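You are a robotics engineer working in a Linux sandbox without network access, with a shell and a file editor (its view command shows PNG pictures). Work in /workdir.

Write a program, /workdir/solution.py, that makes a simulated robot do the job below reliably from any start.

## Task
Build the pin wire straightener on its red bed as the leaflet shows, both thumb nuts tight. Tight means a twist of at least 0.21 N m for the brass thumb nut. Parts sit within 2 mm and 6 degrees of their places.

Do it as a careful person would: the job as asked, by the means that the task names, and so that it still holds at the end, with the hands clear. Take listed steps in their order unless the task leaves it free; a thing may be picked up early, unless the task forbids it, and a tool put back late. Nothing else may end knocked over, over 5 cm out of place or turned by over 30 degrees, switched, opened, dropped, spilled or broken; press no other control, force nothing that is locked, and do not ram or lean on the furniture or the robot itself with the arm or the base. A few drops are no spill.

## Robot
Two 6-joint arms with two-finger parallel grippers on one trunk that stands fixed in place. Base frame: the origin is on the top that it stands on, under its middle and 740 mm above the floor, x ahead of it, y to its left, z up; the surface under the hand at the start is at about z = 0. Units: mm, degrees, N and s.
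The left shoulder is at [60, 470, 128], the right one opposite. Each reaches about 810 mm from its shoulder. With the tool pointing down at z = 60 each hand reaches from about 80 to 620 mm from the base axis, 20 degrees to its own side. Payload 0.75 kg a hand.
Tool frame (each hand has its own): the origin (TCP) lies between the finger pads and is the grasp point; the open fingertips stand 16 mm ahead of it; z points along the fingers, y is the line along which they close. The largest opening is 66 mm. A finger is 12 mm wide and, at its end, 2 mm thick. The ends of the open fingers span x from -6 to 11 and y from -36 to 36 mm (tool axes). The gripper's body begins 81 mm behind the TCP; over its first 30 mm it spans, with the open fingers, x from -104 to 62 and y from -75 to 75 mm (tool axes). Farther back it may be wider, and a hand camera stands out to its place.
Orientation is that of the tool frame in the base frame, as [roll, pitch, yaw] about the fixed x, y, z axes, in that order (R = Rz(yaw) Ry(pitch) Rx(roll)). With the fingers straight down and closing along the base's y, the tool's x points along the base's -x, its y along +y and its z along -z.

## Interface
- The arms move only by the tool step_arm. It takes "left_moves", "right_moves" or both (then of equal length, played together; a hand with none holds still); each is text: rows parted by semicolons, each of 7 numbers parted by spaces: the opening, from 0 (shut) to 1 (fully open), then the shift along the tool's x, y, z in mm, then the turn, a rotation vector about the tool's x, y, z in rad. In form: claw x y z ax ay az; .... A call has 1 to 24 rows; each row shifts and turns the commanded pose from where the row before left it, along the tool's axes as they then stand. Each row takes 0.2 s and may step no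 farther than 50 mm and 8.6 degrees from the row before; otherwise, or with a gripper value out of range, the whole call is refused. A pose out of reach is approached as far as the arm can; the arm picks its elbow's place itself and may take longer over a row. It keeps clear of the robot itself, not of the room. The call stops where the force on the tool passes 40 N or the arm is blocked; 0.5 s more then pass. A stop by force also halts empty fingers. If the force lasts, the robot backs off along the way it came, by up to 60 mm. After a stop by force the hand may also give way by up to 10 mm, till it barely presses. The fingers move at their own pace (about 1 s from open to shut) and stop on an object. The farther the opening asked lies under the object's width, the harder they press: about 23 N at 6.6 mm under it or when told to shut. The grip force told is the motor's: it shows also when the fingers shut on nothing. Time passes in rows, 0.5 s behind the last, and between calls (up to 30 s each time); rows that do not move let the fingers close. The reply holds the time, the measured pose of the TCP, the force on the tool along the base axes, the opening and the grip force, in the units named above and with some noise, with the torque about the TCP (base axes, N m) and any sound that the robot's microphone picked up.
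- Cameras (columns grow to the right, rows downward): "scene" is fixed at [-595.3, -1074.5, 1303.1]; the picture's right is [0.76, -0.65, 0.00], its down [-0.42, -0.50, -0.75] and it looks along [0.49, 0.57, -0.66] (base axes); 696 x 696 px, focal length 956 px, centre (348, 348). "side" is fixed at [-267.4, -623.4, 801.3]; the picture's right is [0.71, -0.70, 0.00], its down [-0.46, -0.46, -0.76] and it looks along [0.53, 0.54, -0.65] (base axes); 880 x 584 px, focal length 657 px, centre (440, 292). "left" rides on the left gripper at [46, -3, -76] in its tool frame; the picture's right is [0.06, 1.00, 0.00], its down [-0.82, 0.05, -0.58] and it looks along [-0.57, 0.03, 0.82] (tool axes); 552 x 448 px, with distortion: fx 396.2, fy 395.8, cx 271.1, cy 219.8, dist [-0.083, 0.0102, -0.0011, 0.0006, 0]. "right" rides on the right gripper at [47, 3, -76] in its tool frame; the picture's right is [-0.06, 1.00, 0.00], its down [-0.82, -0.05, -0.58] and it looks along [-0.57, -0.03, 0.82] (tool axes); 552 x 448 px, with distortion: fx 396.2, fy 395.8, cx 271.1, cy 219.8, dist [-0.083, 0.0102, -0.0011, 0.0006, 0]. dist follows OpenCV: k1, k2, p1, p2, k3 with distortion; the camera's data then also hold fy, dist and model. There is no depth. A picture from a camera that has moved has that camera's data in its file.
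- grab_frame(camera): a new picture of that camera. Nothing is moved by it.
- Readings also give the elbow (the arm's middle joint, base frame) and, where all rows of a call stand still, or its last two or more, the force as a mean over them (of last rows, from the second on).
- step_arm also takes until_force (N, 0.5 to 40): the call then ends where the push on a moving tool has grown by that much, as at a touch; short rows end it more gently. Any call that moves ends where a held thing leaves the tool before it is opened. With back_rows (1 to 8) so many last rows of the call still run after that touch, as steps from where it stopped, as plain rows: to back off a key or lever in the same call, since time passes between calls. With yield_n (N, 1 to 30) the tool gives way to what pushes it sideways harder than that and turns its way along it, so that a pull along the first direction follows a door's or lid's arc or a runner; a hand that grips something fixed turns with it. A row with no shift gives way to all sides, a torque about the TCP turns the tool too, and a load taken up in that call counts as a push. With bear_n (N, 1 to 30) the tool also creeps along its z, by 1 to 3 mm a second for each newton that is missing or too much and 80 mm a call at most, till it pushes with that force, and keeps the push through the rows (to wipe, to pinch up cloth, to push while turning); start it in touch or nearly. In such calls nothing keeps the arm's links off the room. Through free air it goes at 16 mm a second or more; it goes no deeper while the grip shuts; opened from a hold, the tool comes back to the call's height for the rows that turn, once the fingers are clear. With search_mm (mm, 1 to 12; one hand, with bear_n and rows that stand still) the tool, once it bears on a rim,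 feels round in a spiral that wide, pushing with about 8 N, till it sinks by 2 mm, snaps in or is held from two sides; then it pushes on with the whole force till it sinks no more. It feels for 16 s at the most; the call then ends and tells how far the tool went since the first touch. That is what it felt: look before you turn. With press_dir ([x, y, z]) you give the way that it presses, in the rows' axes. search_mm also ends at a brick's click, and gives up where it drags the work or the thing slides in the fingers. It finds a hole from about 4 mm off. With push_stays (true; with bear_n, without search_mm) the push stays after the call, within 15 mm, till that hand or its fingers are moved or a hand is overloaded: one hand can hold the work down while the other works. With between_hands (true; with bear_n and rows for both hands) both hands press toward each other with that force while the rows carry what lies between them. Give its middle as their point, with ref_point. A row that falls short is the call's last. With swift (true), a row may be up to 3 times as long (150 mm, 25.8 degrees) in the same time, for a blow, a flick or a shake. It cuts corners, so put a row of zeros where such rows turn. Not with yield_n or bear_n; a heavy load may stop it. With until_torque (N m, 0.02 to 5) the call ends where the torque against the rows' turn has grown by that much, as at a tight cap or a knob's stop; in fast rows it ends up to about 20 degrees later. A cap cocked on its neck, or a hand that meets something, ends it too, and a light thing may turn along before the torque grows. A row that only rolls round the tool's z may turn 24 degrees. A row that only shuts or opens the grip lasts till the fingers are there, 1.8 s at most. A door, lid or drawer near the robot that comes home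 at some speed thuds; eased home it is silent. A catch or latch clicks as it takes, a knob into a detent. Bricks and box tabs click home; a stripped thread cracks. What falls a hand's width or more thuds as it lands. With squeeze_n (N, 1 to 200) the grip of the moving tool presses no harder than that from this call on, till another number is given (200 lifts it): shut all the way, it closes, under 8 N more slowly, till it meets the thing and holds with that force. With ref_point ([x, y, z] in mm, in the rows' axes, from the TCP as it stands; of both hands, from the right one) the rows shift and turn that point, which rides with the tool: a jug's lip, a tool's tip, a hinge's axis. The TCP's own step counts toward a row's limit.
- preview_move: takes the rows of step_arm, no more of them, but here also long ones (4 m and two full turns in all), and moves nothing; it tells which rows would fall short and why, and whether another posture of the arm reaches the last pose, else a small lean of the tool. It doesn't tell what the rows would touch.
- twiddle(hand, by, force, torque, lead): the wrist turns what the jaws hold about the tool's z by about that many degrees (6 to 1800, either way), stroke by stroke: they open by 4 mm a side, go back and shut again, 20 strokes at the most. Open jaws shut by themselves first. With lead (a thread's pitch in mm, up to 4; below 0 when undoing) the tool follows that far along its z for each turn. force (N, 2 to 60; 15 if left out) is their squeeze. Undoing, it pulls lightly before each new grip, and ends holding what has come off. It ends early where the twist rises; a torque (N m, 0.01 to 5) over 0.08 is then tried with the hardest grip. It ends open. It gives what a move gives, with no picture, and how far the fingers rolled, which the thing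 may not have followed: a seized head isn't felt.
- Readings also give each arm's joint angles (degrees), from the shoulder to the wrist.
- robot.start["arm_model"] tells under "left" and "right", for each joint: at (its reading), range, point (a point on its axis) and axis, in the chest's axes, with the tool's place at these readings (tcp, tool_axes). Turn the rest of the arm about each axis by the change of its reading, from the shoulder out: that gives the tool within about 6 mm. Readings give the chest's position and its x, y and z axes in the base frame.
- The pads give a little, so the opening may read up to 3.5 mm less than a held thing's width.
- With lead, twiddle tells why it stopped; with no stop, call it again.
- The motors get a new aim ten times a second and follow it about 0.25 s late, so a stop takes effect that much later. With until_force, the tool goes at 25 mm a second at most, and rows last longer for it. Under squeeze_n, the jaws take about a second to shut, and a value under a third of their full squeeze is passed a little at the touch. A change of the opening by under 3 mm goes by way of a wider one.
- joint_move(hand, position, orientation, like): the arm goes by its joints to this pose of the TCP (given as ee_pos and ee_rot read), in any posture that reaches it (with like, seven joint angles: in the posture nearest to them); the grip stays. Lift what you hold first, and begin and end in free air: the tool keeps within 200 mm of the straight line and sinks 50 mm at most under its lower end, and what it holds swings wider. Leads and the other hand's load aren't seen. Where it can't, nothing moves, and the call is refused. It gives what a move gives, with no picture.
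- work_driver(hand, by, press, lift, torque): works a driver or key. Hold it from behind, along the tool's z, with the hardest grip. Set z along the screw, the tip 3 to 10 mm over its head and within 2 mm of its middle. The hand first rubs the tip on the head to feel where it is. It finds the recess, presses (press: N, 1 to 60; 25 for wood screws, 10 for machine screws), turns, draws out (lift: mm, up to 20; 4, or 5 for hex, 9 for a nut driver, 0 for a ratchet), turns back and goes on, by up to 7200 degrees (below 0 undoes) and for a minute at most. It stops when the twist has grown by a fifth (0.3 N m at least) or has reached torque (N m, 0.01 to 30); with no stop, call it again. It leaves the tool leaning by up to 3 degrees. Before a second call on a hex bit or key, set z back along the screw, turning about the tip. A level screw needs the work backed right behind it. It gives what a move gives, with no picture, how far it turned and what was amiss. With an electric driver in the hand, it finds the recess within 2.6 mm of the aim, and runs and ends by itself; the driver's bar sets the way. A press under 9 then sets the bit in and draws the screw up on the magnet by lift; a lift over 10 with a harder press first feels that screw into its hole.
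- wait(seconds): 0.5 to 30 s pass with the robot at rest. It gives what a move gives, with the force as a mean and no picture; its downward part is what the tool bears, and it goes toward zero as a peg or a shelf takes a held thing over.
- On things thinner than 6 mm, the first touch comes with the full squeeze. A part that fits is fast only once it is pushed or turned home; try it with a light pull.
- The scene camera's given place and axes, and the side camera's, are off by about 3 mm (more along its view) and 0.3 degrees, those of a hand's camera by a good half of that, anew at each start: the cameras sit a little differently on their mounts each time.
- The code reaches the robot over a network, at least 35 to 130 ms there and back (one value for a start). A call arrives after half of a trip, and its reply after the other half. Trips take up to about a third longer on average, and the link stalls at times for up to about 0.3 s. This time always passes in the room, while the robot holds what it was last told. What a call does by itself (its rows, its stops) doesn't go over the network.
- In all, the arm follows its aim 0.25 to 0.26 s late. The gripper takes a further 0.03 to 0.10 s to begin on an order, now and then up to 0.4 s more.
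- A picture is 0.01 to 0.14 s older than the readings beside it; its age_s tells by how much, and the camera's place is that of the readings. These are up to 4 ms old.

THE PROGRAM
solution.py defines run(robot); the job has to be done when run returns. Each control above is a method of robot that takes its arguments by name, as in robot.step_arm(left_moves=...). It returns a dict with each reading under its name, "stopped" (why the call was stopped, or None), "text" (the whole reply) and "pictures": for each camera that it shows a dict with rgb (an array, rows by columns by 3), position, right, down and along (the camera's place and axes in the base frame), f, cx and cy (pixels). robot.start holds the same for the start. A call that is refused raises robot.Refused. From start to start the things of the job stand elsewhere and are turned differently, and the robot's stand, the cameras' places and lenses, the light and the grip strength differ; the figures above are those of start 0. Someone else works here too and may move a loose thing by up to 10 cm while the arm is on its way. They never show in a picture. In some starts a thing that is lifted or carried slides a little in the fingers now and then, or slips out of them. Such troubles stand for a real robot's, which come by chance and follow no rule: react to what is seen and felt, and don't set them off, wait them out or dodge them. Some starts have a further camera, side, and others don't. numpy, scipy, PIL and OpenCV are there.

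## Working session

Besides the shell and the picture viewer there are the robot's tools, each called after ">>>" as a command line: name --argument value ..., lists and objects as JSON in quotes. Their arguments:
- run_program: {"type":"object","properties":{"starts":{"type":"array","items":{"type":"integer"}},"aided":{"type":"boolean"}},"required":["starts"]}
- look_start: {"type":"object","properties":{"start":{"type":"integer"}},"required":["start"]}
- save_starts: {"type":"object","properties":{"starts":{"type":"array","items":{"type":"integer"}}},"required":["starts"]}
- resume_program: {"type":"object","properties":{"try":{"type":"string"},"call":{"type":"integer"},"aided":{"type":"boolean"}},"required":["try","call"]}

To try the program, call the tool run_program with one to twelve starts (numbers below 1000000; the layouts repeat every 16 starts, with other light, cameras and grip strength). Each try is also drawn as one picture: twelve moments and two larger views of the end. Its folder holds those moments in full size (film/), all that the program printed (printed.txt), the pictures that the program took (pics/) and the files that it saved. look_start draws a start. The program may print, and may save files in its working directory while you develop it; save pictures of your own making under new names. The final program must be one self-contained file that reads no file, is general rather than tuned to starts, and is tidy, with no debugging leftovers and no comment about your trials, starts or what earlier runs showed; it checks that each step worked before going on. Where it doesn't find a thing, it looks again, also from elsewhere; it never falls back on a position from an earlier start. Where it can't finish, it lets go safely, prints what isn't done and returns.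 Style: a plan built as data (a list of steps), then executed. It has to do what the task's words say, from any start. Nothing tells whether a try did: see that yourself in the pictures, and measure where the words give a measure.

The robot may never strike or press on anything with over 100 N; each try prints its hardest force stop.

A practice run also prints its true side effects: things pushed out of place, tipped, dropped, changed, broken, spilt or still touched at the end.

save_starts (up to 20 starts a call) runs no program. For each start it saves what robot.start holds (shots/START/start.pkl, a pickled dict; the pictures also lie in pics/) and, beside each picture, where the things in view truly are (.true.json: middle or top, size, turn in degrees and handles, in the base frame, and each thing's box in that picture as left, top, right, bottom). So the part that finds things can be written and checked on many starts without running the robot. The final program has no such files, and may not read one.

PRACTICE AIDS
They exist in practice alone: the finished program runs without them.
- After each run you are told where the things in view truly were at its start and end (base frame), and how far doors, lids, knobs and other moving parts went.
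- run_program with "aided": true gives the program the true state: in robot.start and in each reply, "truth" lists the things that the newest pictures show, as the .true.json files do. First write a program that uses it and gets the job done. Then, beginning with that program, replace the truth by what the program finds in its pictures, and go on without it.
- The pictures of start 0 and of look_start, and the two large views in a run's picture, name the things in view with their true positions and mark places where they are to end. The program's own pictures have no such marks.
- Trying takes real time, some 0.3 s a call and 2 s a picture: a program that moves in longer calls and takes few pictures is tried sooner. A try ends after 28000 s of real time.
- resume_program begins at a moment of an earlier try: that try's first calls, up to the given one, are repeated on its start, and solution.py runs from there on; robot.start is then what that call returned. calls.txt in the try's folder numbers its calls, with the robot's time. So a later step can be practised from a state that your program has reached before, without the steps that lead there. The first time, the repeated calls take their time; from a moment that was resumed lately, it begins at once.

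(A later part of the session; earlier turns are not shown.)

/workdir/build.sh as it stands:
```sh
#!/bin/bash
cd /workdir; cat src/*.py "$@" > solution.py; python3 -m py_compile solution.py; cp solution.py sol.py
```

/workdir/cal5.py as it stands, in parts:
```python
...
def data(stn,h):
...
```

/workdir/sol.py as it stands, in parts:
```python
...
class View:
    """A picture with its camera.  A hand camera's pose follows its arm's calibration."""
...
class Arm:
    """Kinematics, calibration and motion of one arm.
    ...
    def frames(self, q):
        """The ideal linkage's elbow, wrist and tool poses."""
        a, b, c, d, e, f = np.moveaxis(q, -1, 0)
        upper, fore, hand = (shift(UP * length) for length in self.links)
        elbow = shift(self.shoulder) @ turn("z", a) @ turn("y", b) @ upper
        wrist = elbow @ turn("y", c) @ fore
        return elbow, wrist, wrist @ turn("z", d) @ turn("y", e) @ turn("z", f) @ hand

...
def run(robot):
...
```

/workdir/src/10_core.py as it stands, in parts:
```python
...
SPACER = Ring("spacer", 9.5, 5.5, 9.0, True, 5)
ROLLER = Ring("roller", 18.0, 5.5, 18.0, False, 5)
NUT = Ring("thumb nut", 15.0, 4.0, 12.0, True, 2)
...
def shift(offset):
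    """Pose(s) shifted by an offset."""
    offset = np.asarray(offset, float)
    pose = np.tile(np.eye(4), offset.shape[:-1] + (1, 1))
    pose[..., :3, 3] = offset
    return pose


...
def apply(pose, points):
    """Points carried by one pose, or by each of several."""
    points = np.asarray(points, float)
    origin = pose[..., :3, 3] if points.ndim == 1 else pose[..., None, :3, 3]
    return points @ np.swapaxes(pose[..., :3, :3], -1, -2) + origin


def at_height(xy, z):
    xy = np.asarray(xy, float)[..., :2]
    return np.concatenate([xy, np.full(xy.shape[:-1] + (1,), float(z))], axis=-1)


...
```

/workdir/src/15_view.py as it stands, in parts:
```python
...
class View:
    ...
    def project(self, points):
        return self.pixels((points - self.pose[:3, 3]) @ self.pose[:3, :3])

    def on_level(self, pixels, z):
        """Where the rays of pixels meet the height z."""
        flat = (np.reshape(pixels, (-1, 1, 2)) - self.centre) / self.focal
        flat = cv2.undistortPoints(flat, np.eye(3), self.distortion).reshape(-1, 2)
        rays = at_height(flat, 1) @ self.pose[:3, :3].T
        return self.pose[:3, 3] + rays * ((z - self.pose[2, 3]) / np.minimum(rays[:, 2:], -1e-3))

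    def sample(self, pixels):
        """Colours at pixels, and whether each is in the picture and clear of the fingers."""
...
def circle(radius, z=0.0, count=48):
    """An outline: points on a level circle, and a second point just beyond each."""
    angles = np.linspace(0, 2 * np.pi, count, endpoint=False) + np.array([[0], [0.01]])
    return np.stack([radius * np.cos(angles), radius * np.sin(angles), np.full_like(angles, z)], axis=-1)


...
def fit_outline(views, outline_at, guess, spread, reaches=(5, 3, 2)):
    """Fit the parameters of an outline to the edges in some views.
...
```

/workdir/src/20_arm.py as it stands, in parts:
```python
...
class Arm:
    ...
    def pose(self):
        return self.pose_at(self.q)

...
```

```bash
cd /workdir; for s in 13 0 14 6; do echo == $s; cat runs/005_start$s/out.txt; done; grep -n "blocked" runs/005_start6/calls.txt | cut -c1-200; sed -n 1,24p runs/005_start6/calls.txt | cut -c1-160
```

```text
== 13
bed [array([322.17, 206.38]), array([324.35, 216.19])]
left 0 5 290 True [253.11 279.82 194.17] [-0.73 12.69 -4.22] 0.43
left 45 -5 250 True [269.76 217.55 171.94] [ 0.82 -1.17  1.9 ] 0.08
left 60 10 200 False [264.03 201.45 112.85] [-0.62  0.94 -2.12] 0.11
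left 30 25 260 True [197.72 249.95 130.73] [-0.18  2.86  3.69] 0.25
left 0 20 210 True [264.67 278.52 107.6 ] [-1.54  0.78 -4.82] 0.09
left -35 25 280 False [297.43 362.64 143.05] [ 1.33 -1.94  6.6 ] 0.09
left -45 5 230 True [324.63 287.57 143.29] [-0.56 -0.46 -4.85] 0.05
left -25 -10 270 True [309.16 262.8  195.19] [1.   0.48 0.38] 0.09
left -30 12 185 True [307.95 281.34 110.65] [-1.23  1.01  2.5 ] 0.06
left 10 -8 190 True [302.96 235.55 117.82] [ 0.93 -0.35 -2.2 ] 0.11
left 25 5 350 True [198.73 263.66 245.05] [-2.11  1.68  1.11] 0.07
[324.31 216.42   0.42] 0.11690660539331077 [ 0.   -0.45  0.2   2.35  2.08  0.37 -0.56  0.48  0.9   0.03  0.22  0.13 -0.   -0.    0.72  0.31  0.42]
right 0 5 290 True [274.86  80.21 159.65] [-5.65  6.65 -4.47] 0.63
none 45 -5 250
none 60 10 200
right 30 25 260 True [224.98 129.89 130.73] [ 0.14  1.47 -0.44] 0.11
right 0 20 210 True [289.36 114.24 128.06] [-0.9  -2.13  0.5 ] 0.75
right -35 25 280 False [365.77  56.7  121.48] [-0.01 -0.28 -4.06] 0.08
none -45 5 230
none -25 -10 270
right -30 12 185 False [344.19 103.5  106.54] [0.17 1.68 4.17] 0.08
none 10 -8 190
right 25 5 350 True [189.56  80.1  199.8 ] [-1.51 -1.54 -2.61] 0.08
[325.15 214.09   0.37] 0.09612615708894623 [ 0.79  0.17  0.15 -0.98 -1.23 -0.25 -0.65  0.47  0.33  0.02  0.06  0.03 -1.05  2.08  0.78  0.13  0.05]
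== 0
bed [array([276.1 ,   8.33]), array([274.75,  19.03])]
left 0 5 290 True [235.87 100.77 194.17] [ 4.92  7.27 -2.74] 0.22
left 45 -5 250 True [235.12  37.06 171.94] [-0.12  0.62  0.1 ] 0.07
left 60 10 200 True [224.34  23.81 112.85] [ 0.49 -0.1   0.8 ] 0.36
left 30 25 260 True [175.08  90.86 130.73] [0.87 0.57 2.02] 0.08
left 0 20 210 True [247.54  92.2  107.6 ] [-0.16 -0.3  -1.65] 0.08
left -35 25 280 False [307.41 159.75 143.05] [-0.92 -1.33  4.27] 0.05
left -45 5 230 False [306.92  79.92 143.29] [ 0.94  1.31 -4.74] 0.05
left -25 -10 270 True [283.82  62.04 195.19] [-0.18 -1.69 -0.03] 0.08
left -30 12 185 False [289.12  79.85 110.65] [-0.64  1.48  1.33] 0.06
left 10 -8 190 True [268.57  38.62 117.82] [ 1.42 -0.99 -1.14] 0.08
left 25 5 350 True [180.54 101.1  245.05] [-0.61  3.71  1.03] 0.07
[282.1   15.77   0.42] 0.09108089295267519 [ 0.   -0.68 -0.29  2.47  1.69  2.9  -0.13 -0.94  1.03 -0.04  0.05  0.05  0.    0.   -0.56  0.46  0.49]
right 0 5 290 True [242.69 -77.02 194.17] [ 2.87 10.   -5.93] 0.44
right 45 -5 250 True [233.12  -7.59 171.94] [-1.68  0.42  0.04] 0.09
right 60 10 200 True [221.93   5.33 112.85] [-0.63 -3.5   0.84] 0.55
right 30 25 260 True [178.03 -64.57 130.73] [-0.39  0.24  1.93] 0.09
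right 0 20 210 True [250.5  -64.38 107.6 ] [-0.57  2.08 -0.18] 0.07
right -35 25 280 True [ 311.78 -130.66  143.05] [ 1.17 -0.05  3.46] 0.08
right -45 5 230 True [309.6  -50.85 143.29] [ 0.21 -0.79 -3.32] 0.08
right -25 -10 270 True [286.13 -33.46 195.19] [ 0.09  0.41 -0.58] 0.06
right -30 12 185 True [291.8  -51.15 110.65] [-0.47 -1.76  0.25] 0.08
right 10 -8 190 True [270.39 -10.37 117.82] [-0.32  1.82  0.39] 0.12
right 25 5 350 True [183.7  -74.7  245.05] [-0.11 -2.47  0.2 ] 0.07
[282.2   13.02   0.36] 0.10452196026550098 [ 0.41  0.13  0.98 -0.67 -2.86  1.65 -2.29 -0.39  2.28  0.01  0.04  0.03 -0.53  2.52  1.39  0.3  -0.27]
== 14
bed [array([325.28, -82.35]), array([336.31, -34.38])]
left 0 5 290 True [284.17   9.7  194.17] [-2.97 -8.36 -5.65] 0.26
left 45 -5 250 True [258.42 -22.87 162.94] [-0.84  0.19  0.45] 0.11
left 60 10 200 True [267.51 -42.52 112.85] [-2.18  2.72 -1.5 ] 0.26
left 30 25 260 True [216.05  26.26 130.73] [-0.26  0.72  1.86] 0.05
left 0 20 210 True [288.48  28.89 107.6 ] [ 0.76 -1.8  -0.75] 0.12
left -35 25 280 False [347.14  97.49 143.05] [-0.62  2.73 -0.51] 0.02
left -45 5 230 False [348.07  17.66 143.29] [-1.14 -2.52  1.98] 0.06
left -25 -10 270 True [324.43  23.29 187.03] [ 1.36 -0.27 -1.29] 0.09
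left -30 12 185 False [330.27  17.27 110.65] [-0.86  0.89  0.29] 0.06
left 10 -8 190 True [302.4  -13.65 113.19] [ 1.93 -0.18  2.24] 0.09
left 25 5 350 True [221.33  36.6  245.05] [-1.52  1.5   0.16] 0.07
[324.78 -47.49  -0.92] 0.061233175277081386 [-0.    0.4   0.1  -2.75 -0.61  2.25  0.94  0.55  2.79 -0.12  0.07  0.05  0.    0.    2.26 -0.68 -0.11]
right 0 5 290 False [ 273.65 -134.37  194.17] [-1.32 -1.   -0.65] 0.07
right 45 -5 250 True [272.77 -62.3  171.94] [-2.75 -5.69  0.68] 0.64
right 60 10 200 False [265.79 -44.33 112.85] [-1.58 -2.6  -2.01] 0.08
right 30 25 260 False [ 213.14 -107.39  130.73] [1.01 0.5  2.24] 0.05
right 0 20 210 True [ 285.06 -116.34  107.6 ] [ 1.2   2.31 -0.96] 0.08
right -35 25 280 False [ 337.5  -189.81  143.05] [0.02 1.39 4.49] 0.08
right -45 5 230 True [ 345.4  -110.36  143.29] [ 1.4  -3.79 -3.98] 0.57
right -25 -10 270 True [325.39 -88.47 195.19] [ 0.99  0.94 -1.75] 0.06
right -30 12 185 True [ 328.78 -106.73  110.65] [-1.86 -1.18  1.46] 0.09
right 10 -8 190 True [312.68 -63.58 117.82] [ 1.78  1.75 -0.49] 0.09
right 25 5 350 False [ 218.57 -116.46  245.05] [-1.3  -2.91  0.46] 0.08
[328.02 -42.23  -0.46] 0.06031726587708164 [-1.24 -0.14  0.38  2.78  1.53  1.96 -0.95  2.07  0.74 -0.07 -0.02 -0.03  0.93 -3.08  0.12  0.16  0.06]
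== 6
bed [array([273.39, -47.81]), array([274.43, -37.02]), array([505.07, -48.74])]
left 0 5 290 False [237.61  46.43 194.17] [ 4.18 -0.65 -5.45] 0.06
left 45 -5 250 True [224.61 -24.46 171.94] [-2.3  -1.19  3.36] 0.41
left 60 10 200 True [218.22 -32.73 112.85] [ 0.2   1.59 -2.38] 0.13
left 30 25 260 False [176.07  37.79 130.73] [-1.6   0.69  2.75] 0.06
left 0 20 210 True [248.51  35.39 107.6 ] [ 0.46 -3.61  0.13] 0.23
left -35 25 280 False [312.73 102.12 143.05] [-2.54  2.74 -1.16] 0.03
left -45 5 230 False [308.45  22.39 143.29] [ 3.72 -1.15  0.53] 0.05
left -25 -10 270 False [285.22  29.56 187.03] [-0.3  -0.27  1.14] 0.06
left -30 12 185 False [290.66  23.17 110.65] [-1.19  2.04 -1.61] 0.02
left 10 -8 190 True [268.18 -17.03 117.82] [ 1.68 -2.27  1.13] 0.06
left 25 5 350 True [183.21  49.56 245.05] [-0.69  1.06  0.75] 0.06
[280.83 -41.41  -0.73] 0.06580091807353483 [ 0.   -0.43 -0.39 -0.52 -0.02 -0.82 -0.66  2.29 -0.71  0.1   0.2   0.1   0.    0.   -1.35 -0.01  0.41]
right 0 5 290 True [ 237.21 -132.29  194.17] [-0.85  3.75 -0.56] 0.39
right 45 -5 250 True [233.5  -58.25 171.94] [-2.3   0.44 -1.05] 0.05
right 60 10 200 False [222.94 -44.82 112.85] [ 1.36 -1.21  1.59] 0.09
right 30 25 260 False [ 175.54 -111.91  130.73] [ 0.06 -0.38  2.85] 0.04
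right 0 20 210 True [ 247.94 -115.05  107.6 ] [ 3.37  0.9  -4.69] 0.61
right -35 25 280 False [ 307.11 -184.99  143.05] [-0.45 -0.65  3.17] 0.07
right -45 5 230 True [ 308.87 -105.17  143.29] [-0.24 -0.26 -3.45] 0.06
right -25 -10 270 True [286.29 -86.65 195.19] [ 1.33  0.2  -0.31] 0.12
right -30 12 185 True [ 291.08 -104.6   110.65] [-0.26  0.37  1.86] 0.08
right 10 -8 190 True [271.71 -62.81 117.82] [ 1.19  0.53 -1.67] 0.09
right 25 5 350 False [ 181.94 -122.77  245.05] [-0.41 -1.52  4.85] 0.07
[285.36 -39.6   -0.1 ] 0.08080591738288945 [-1.12  0.74 -0.56  2.3  -0.26  2.71  2.55  2.36 -0.77 -0.38  0.07  0.04  0.64  0.44 -2.26  0.48 -0.14]
1 2.0 s step_arm
2 5.4 s step_arm
3 5.4 s grab_frame
4 5.5 s grab_frame
5 6.9 s step_arm
6 7.7 s step_arm
7 7.7 s grab_frame
8 9.9 s step_arm
9 10.6 s step_arm
10 10.7 s grab_frame
11 14.4 s step_arm
12 15.2 s step_arm
13 15.2 s grab_frame
14 17.0 s step_arm
15 17.9 s step_arm
16 18.0 s grab_frame
17 21.6 s step_arm
18 25.1 s step_arm
19 25.9 s step_arm
20 25.9 s grab_frame
21 30.9 s step_arm
22 31.7 s step_arm
23 31.7 s grab_frame
24 34.3 s step_arm
```

View /workdir/runs/005_start6/film.png

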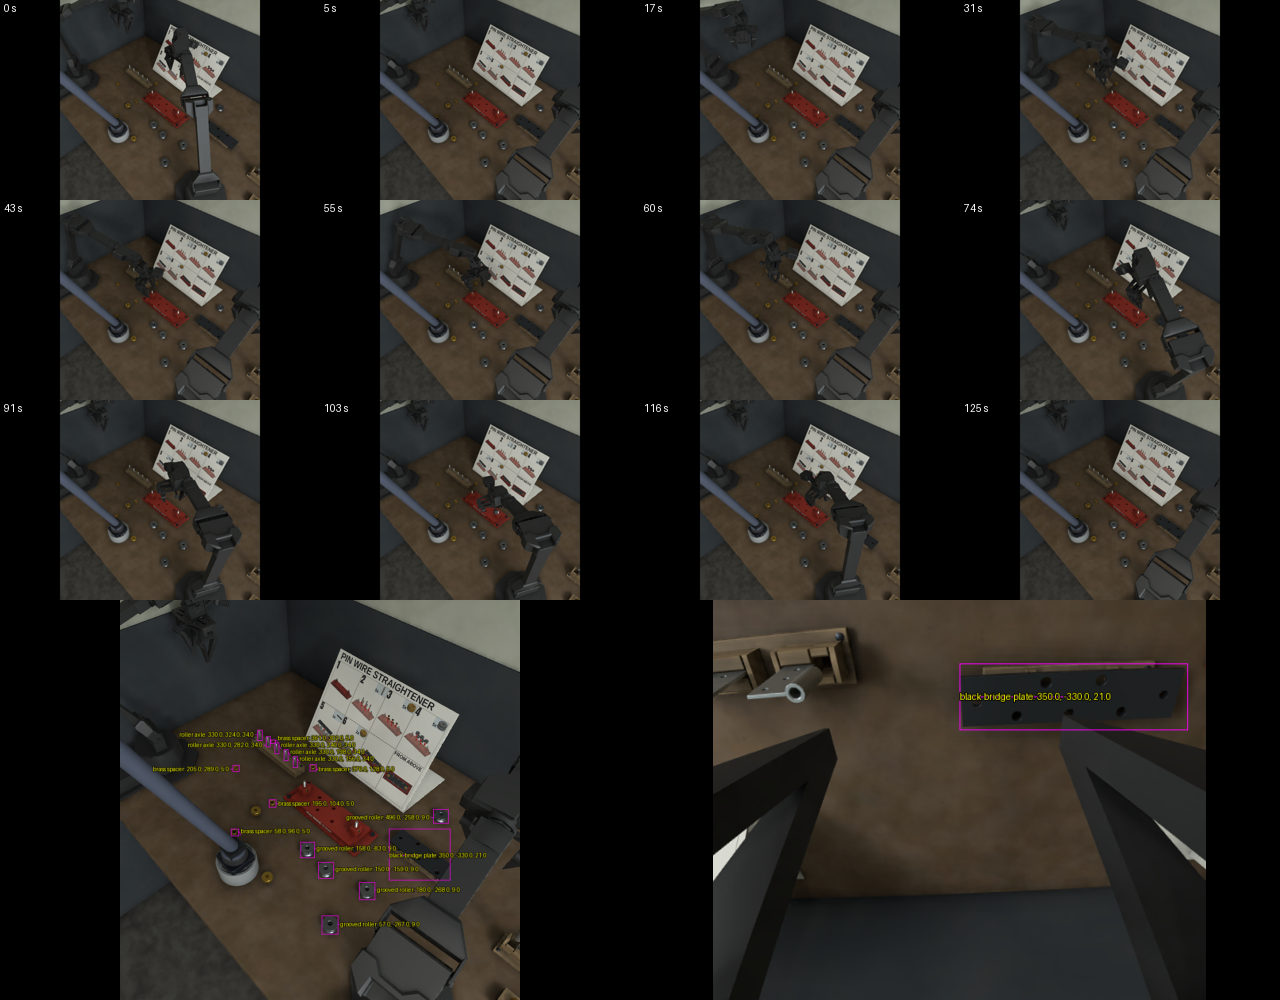

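```bash
cd /workdir; cat > dev/off.py <<'EOF'
import sys,pickle,json,glob,time; sys.path.insert(0,'/workdir')
from sol import *
np.set_printoptions(precision=2,suppress=True,linewidth=170)
class Fake:
    def __init__(s,k): s.start=pickle.load(open(f'/workdir/shots/{k}/start.pkl','rb'))
def load(run):
    k=int(run.split('start')[-1]); d=pickle.load(open(f'/workdir/runs/{run}/data.pkl','rb')); R=Fake(k)
    arms={h:Arm(R,h) for h in('left','right')}
    for a,e in zip(arms.values(),d['errors']): a.errors=e
    d['arms']=arms; d['views']=[View(p,arms[h],q,o) for h,p,q,o in d['views']]; d['fixed']=[View(p) for p in d['fixed']]
    return d
EOF
cat > /tmp/a.py <<'EOF'
sys=__import__('sys'); sys.path.insert(0,'/workdir/dev')
from off import *
for r in ('005_start6','005_start14','005_start0'):
    d=load(r)
    for v in d['views'][:7]:
        print(r,v.q,v.tool[:3,3],v.arm.frames(v.q)[0][:3,3])
EOF
python3 /tmp/a.py; cat shots/6/*scene*.true.json | head -c 1500; ls shots/6
```

```text
005_start6 [ -5.99  -1.75  78.23  -0.92 114.02  -6.5 ] [304.85 441.71 308.28] [ 50.93 470.87 433.85]
005_start6 [-39.36  21.63  47.92  -5.23 119.25 -31.8 ] [332.39 228.96 322.03] [147.37 398.41 412.46]
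005_start6 [-64.78   2.38  75.57   7.59 111.21  37.72] [200.55 232.99 302.17] [ 65.61 458.41 433.73]
005_start6 [-61.61 -10.32  87.77   3.84 107.54  59.69] [177.13 282.02 297.03] [ 34.15 518.1  429.05]
005_start6 [-29.41 -13.06  91.45 -10.32 101.53 -91.59] [239.29 329.13 291.34] [ -0.01 503.84 426.08]
005_start6 [-66.88  28.84  62.73   0.19  84.33   0.53] [245.    45.24 191.7 ] [118.14 334.19 396.05]
005_start6 [-70.19  50.97  29.62  -4.   102.86 -48.03] [227.46 -25.43 174.42] [140.73 246.33 320.72]
005_start14 [ -6.36  -1.94  78.57  -1.32 113.86  -6.48] [304.17 436.65 307.95] [ 49.7  471.05 433.83]
005_start14 [-39.03  21.65  48.26  -5.07 119.24 -31.41] [329.62 228.67 322.22] [147.68 398.82 412.42]
005_start14 [-64.71   2.56  75.03   7.71 111.43  37.43] [194.2  231.45 304.28] [ 65.84 457.54 433.7 ]
005_start14 [-61.72  -9.86  90.17   2.42 106.79  64.07] [164.35 279.98 284.3 ] [ 35.2  516.01 429.49]
005_start14 [-30.08 -12.88  91.34  -9.73 101.16 -92.06] [236.96 324.76 293.44] [  0.99 504.08 426.31]
005_start14 [-63.58  41.38  43.04  -0.45  91.69   0.64] [282.55   7.94 192.06] [149.97 288.79 357.62]
005_start14 [-69.12  47.46  37.4    5.09  94.34 -50.97] [259.11 -16.37 166.53] [140.33 259.3  334.92]
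005_start0 [ -6.38  -1.82  78.31  -0.86 114.04  -6.98] [299.01 444.46 309.96] [ 50.04 471.18 433.65]
005_start0 [-39.32  21.45  48.57  -5.44 119.22 -31.37] [329.9  234.59 320.01] [146.24 399.23 412.62]
005_start0 [-64.64   2.39  75.19   7.65 111.19  37.52] [205.29 238.23 305.3 ] [ 65.17 458.55 433.53]
005_start0 [-57.5  -24.28 100.31  -0.12 103.78  82.81] [153.43 336.5  280.62] [ -7.88 576.16 406.75]
005_start0 [-28.81 -12.44  90.79 -10.49 101.88 -91.32] [240.82 336.56 290.38] [  1.96 501.86 426.62]
005_start0 [-64.66  18.09  77.24   0.48  80.07  -0.19] [242.62 105.9  193.05] [100.34 384.27 418.69]
005_start0 [-66.44  35.8   55.25  -5.66  91.15 -47.74] [236.23  35.62 173.06] [131.23 306.09 376.01]
pics
start.pklcat: 'shots/6/*scene*.true.json': No such file or directory
```

```bash
cd /workdir
cat > /tmp/a.py <<'EOF'
sys=__import__('sys'); sys.path.insert(0,'/workdir/dev')
from off import *
d=load('005_start14')
L=[v for v in d['views'] if v.arm.hand=='left']; R=[v for v in d['views'] if v.arm.hand=='right']
ims=[v.picture['rgb'] for v in L[:6]+R[:6]]
M=np.vstack([np.hstack(ims[i:i+3]) for i in range(0,12,3)])
cv2.imwrite('v/a.png',M[...,::-1])
EOF
python3 /tmp/a.py
```

```text
(no output)
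```

View /workdir/v/a.png

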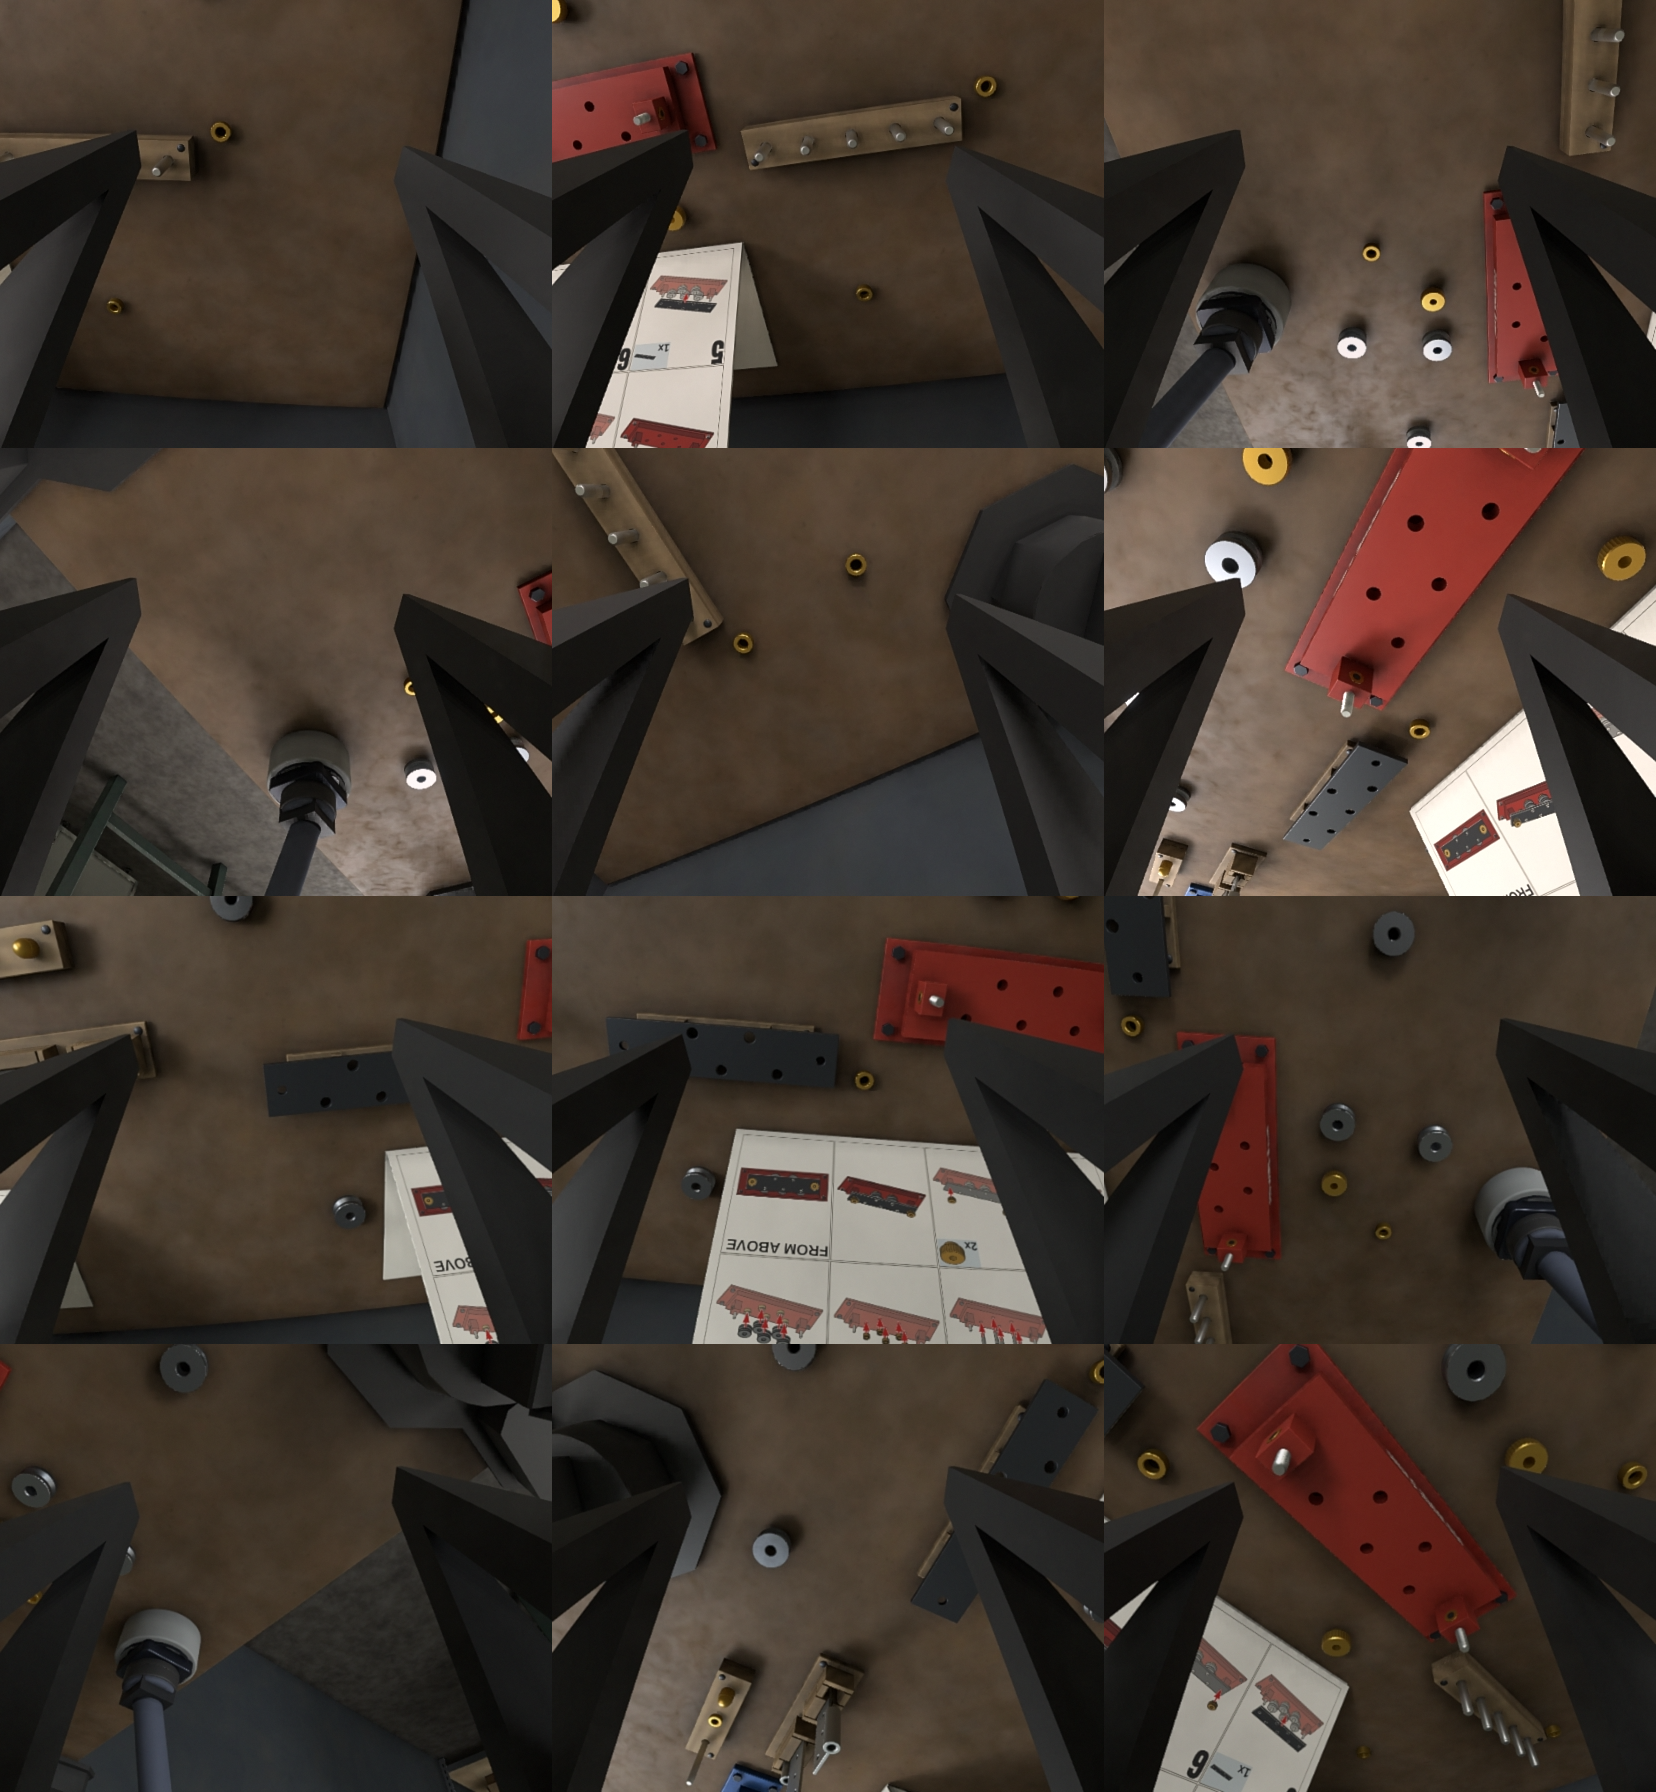

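```bash
cd /workdir; cat > src/35_find.py <<'EOF'
# ---------------------------------------------------------------------------------------
# Finding the parts
# ---------------------------------------------------------------------------------------

def top_view(view, middle, reach, z, step):
    """The level z around a place as seen from straight above: grid, colours, and where they are seen."""
    span = np.arange(-reach, reach + step, step)
    grid = at_height(np.stack(np.meshgrid(middle[0] + span, middle[1] + span), axis=-1), z)
    coarse = view.project(grid[::8, ::8]).astype(np.float32)
    index = np.indices(grid.shape[:2], np.float32) / 8
    pixels = cv2.remap(coarse, index[1], index[0], cv2.INTER_LINEAR, borderValue=(-9, -9))
    colours, seen = view.sample(pixels)
    return grid, colours, seen & ((grid - view.pose[:3, 3]) @ view.pose[:3, 2] > 20)


def edge_field(colours, seen):
    """Each pixel's edge direction as a doubled angle (cosine, sine), faded where the edge is weak."""
    tones = np.log(cv2.GaussianBlur(colours, (0, 0), 0.7) + 12)
    gx, gy = (cv2.Sobel(tones, -1, *order) / 8 for order in ((1, 0), (0, 1)))
    field = np.stack([(gx * gx - gy * gy).sum(axis=-1), (2 * gx * gy).sum(axis=-1)])
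    return field * cv2.erode(seen.astype(np.uint8), np.ones((5, 5))) / (np.hypot(*field) + 0.03 ** 2)


def roundness(field, radius):
    """For each pixel, how well the edges around it form a circle of this radius (in pixels)."""
    span = np.arange(-int(radius + 3), int(radius + 3) + 1)
    spokes = span + 1j * span[:, None]
    weights = np.exp(-0.5 * ((np.abs(spokes) - radius) / 0.6) ** 2)
    kernel = weights * np.exp(2j * np.angle(spokes)) / weights.sum()
    return cv2.filter2D(field[0], -1, kernel.real) + cv2.filter2D(field[1], -1, kernel.imag)


def peaks(score, threshold, size=9):
    """Rows and columns of local maxima, the highest first."""
    found = np.argwhere((score > threshold) & (score == cv2.dilate(score, np.ones((size, size)))))
    return [tuple(at) for at in sorted(found, key=lambda at: -score[tuple(at)])]


def ring_outline(ring):
    return np.concatenate([circle(ring.radius, count=64), circle(ring.bore, count=32)], axis=1)


def has_colour_of(ring, view, top):
    """Whether the face of a ring at this place (pose of its top) is brass or steel, as it should be."""
    colours, seen = view.colours(apply(top, circle((ring.radius + ring.bore) / 2)[0]))
    if seen.sum() < 12:
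        return False
    red, green, blue = np.median(colours[seen], axis=0) + 1
    return (blue < 0.55 * green and green > 0.6 * red) if ring.brass else (blue > 0.85 * green and green > 0.85 * red)


def find_rings(view, middle, reach, rings=(SPACER, ROLLER, NUT)):
    """Rings that lie on the table within reach of a place: (kind, place, quality) of each."""
    step = 1.25
    grid, colours, seen = top_view(view, middle, reach, 12, step)
    field, found = edge_field(colours, seen), []
    for ring in rings:
        outer, inner = roundness(field, ring.radius / step), roundness(field, ring.bore / step)
        for at in peaks(np.minimum(outer, inner + 0.15), 0.35)[:12]:
            guess = view.on_level(view.project(grid[at]), ring.height)[0]
            outline = ring_outline(ring)
            (x, y, scale), support = fit_outline([view], lambda v: outline * [v[2], v[2], 1] + [v[0], v[1], ring.height],
                                                 [guess[0], guess[1], 1], [3, 3, 0.1], (2, 1.5))
            place = np.array([x, y, ring.height])
            found.append((ring, place, support, scale, outer[at], inner[at], has_colour_of(ring, view, shift(place))))
    return found


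EOF
./build.sh; ls shots/6/pics; python3 -c "
import json;d=json.load(open('/workdir/shots/6/pics/000_scene.true.json'));print(json.dumps(d)[:700])"
cat >> dev/off.py <<'EOF'
def truth(k):
    T={}
    for f in glob.glob(f'/workdir/shots/{k%16}/pics/*.true.json'):
        d=json.load(open(f))
        for t in (d if isinstance(d,list) else d.get('things',d.get('truth'))): T[(t['name'],tuple(np.round(t['middle']).astype(int)))]=t
    return [(n,np.array(t['middle'])) for (n,_),t in T.items()]
EOF
```

```text
000_left.json
000_left.png
000_left.true.json
000_right.json
000_right.png
000_right.true.json
000_scene.json
000_scene.png
000_scene.true.json
000_side.json
000_side.png
000_side.true.json
{"time_s": 0.0, "things": [{"name": "roller axle", "centre": [330.0, 324.0, 34.0], "size": [10.0, 10.0, 52.0], "yaw": -90.0, "tilt": 0, "foot_top_z": [8.0, 60.0], "box": [239, 226, 247, 244]}, {"name": "brass spacer", "centre": [361.0, 302.0, 5.0], "size": [19.0, 19.0, 9.0], "yaw": -179.0, "tilt": 0, "foot_top_z": [0.0, 9.0], "box": [262, 243, 270, 249]}, {"name": "grooved roller", "centre": [158.0, -83.0, 9.0], "size": [36.0, 36.0, 18.0], "yaw": 54.0, "tilt": 0, "foot_top_z": [0.0, 18.0], "box": [314, 421, 338, 448]}, {"name": "roller axle", "centre": [330.0, 282.0, 34.0], "size": [10.0, 10.0, 52.0], "yaw": -90.0, "tilt": 0, "foot_top_z": [8.0, 60.0], "box": [254, 237, 261, 255]}, {"name": 
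```

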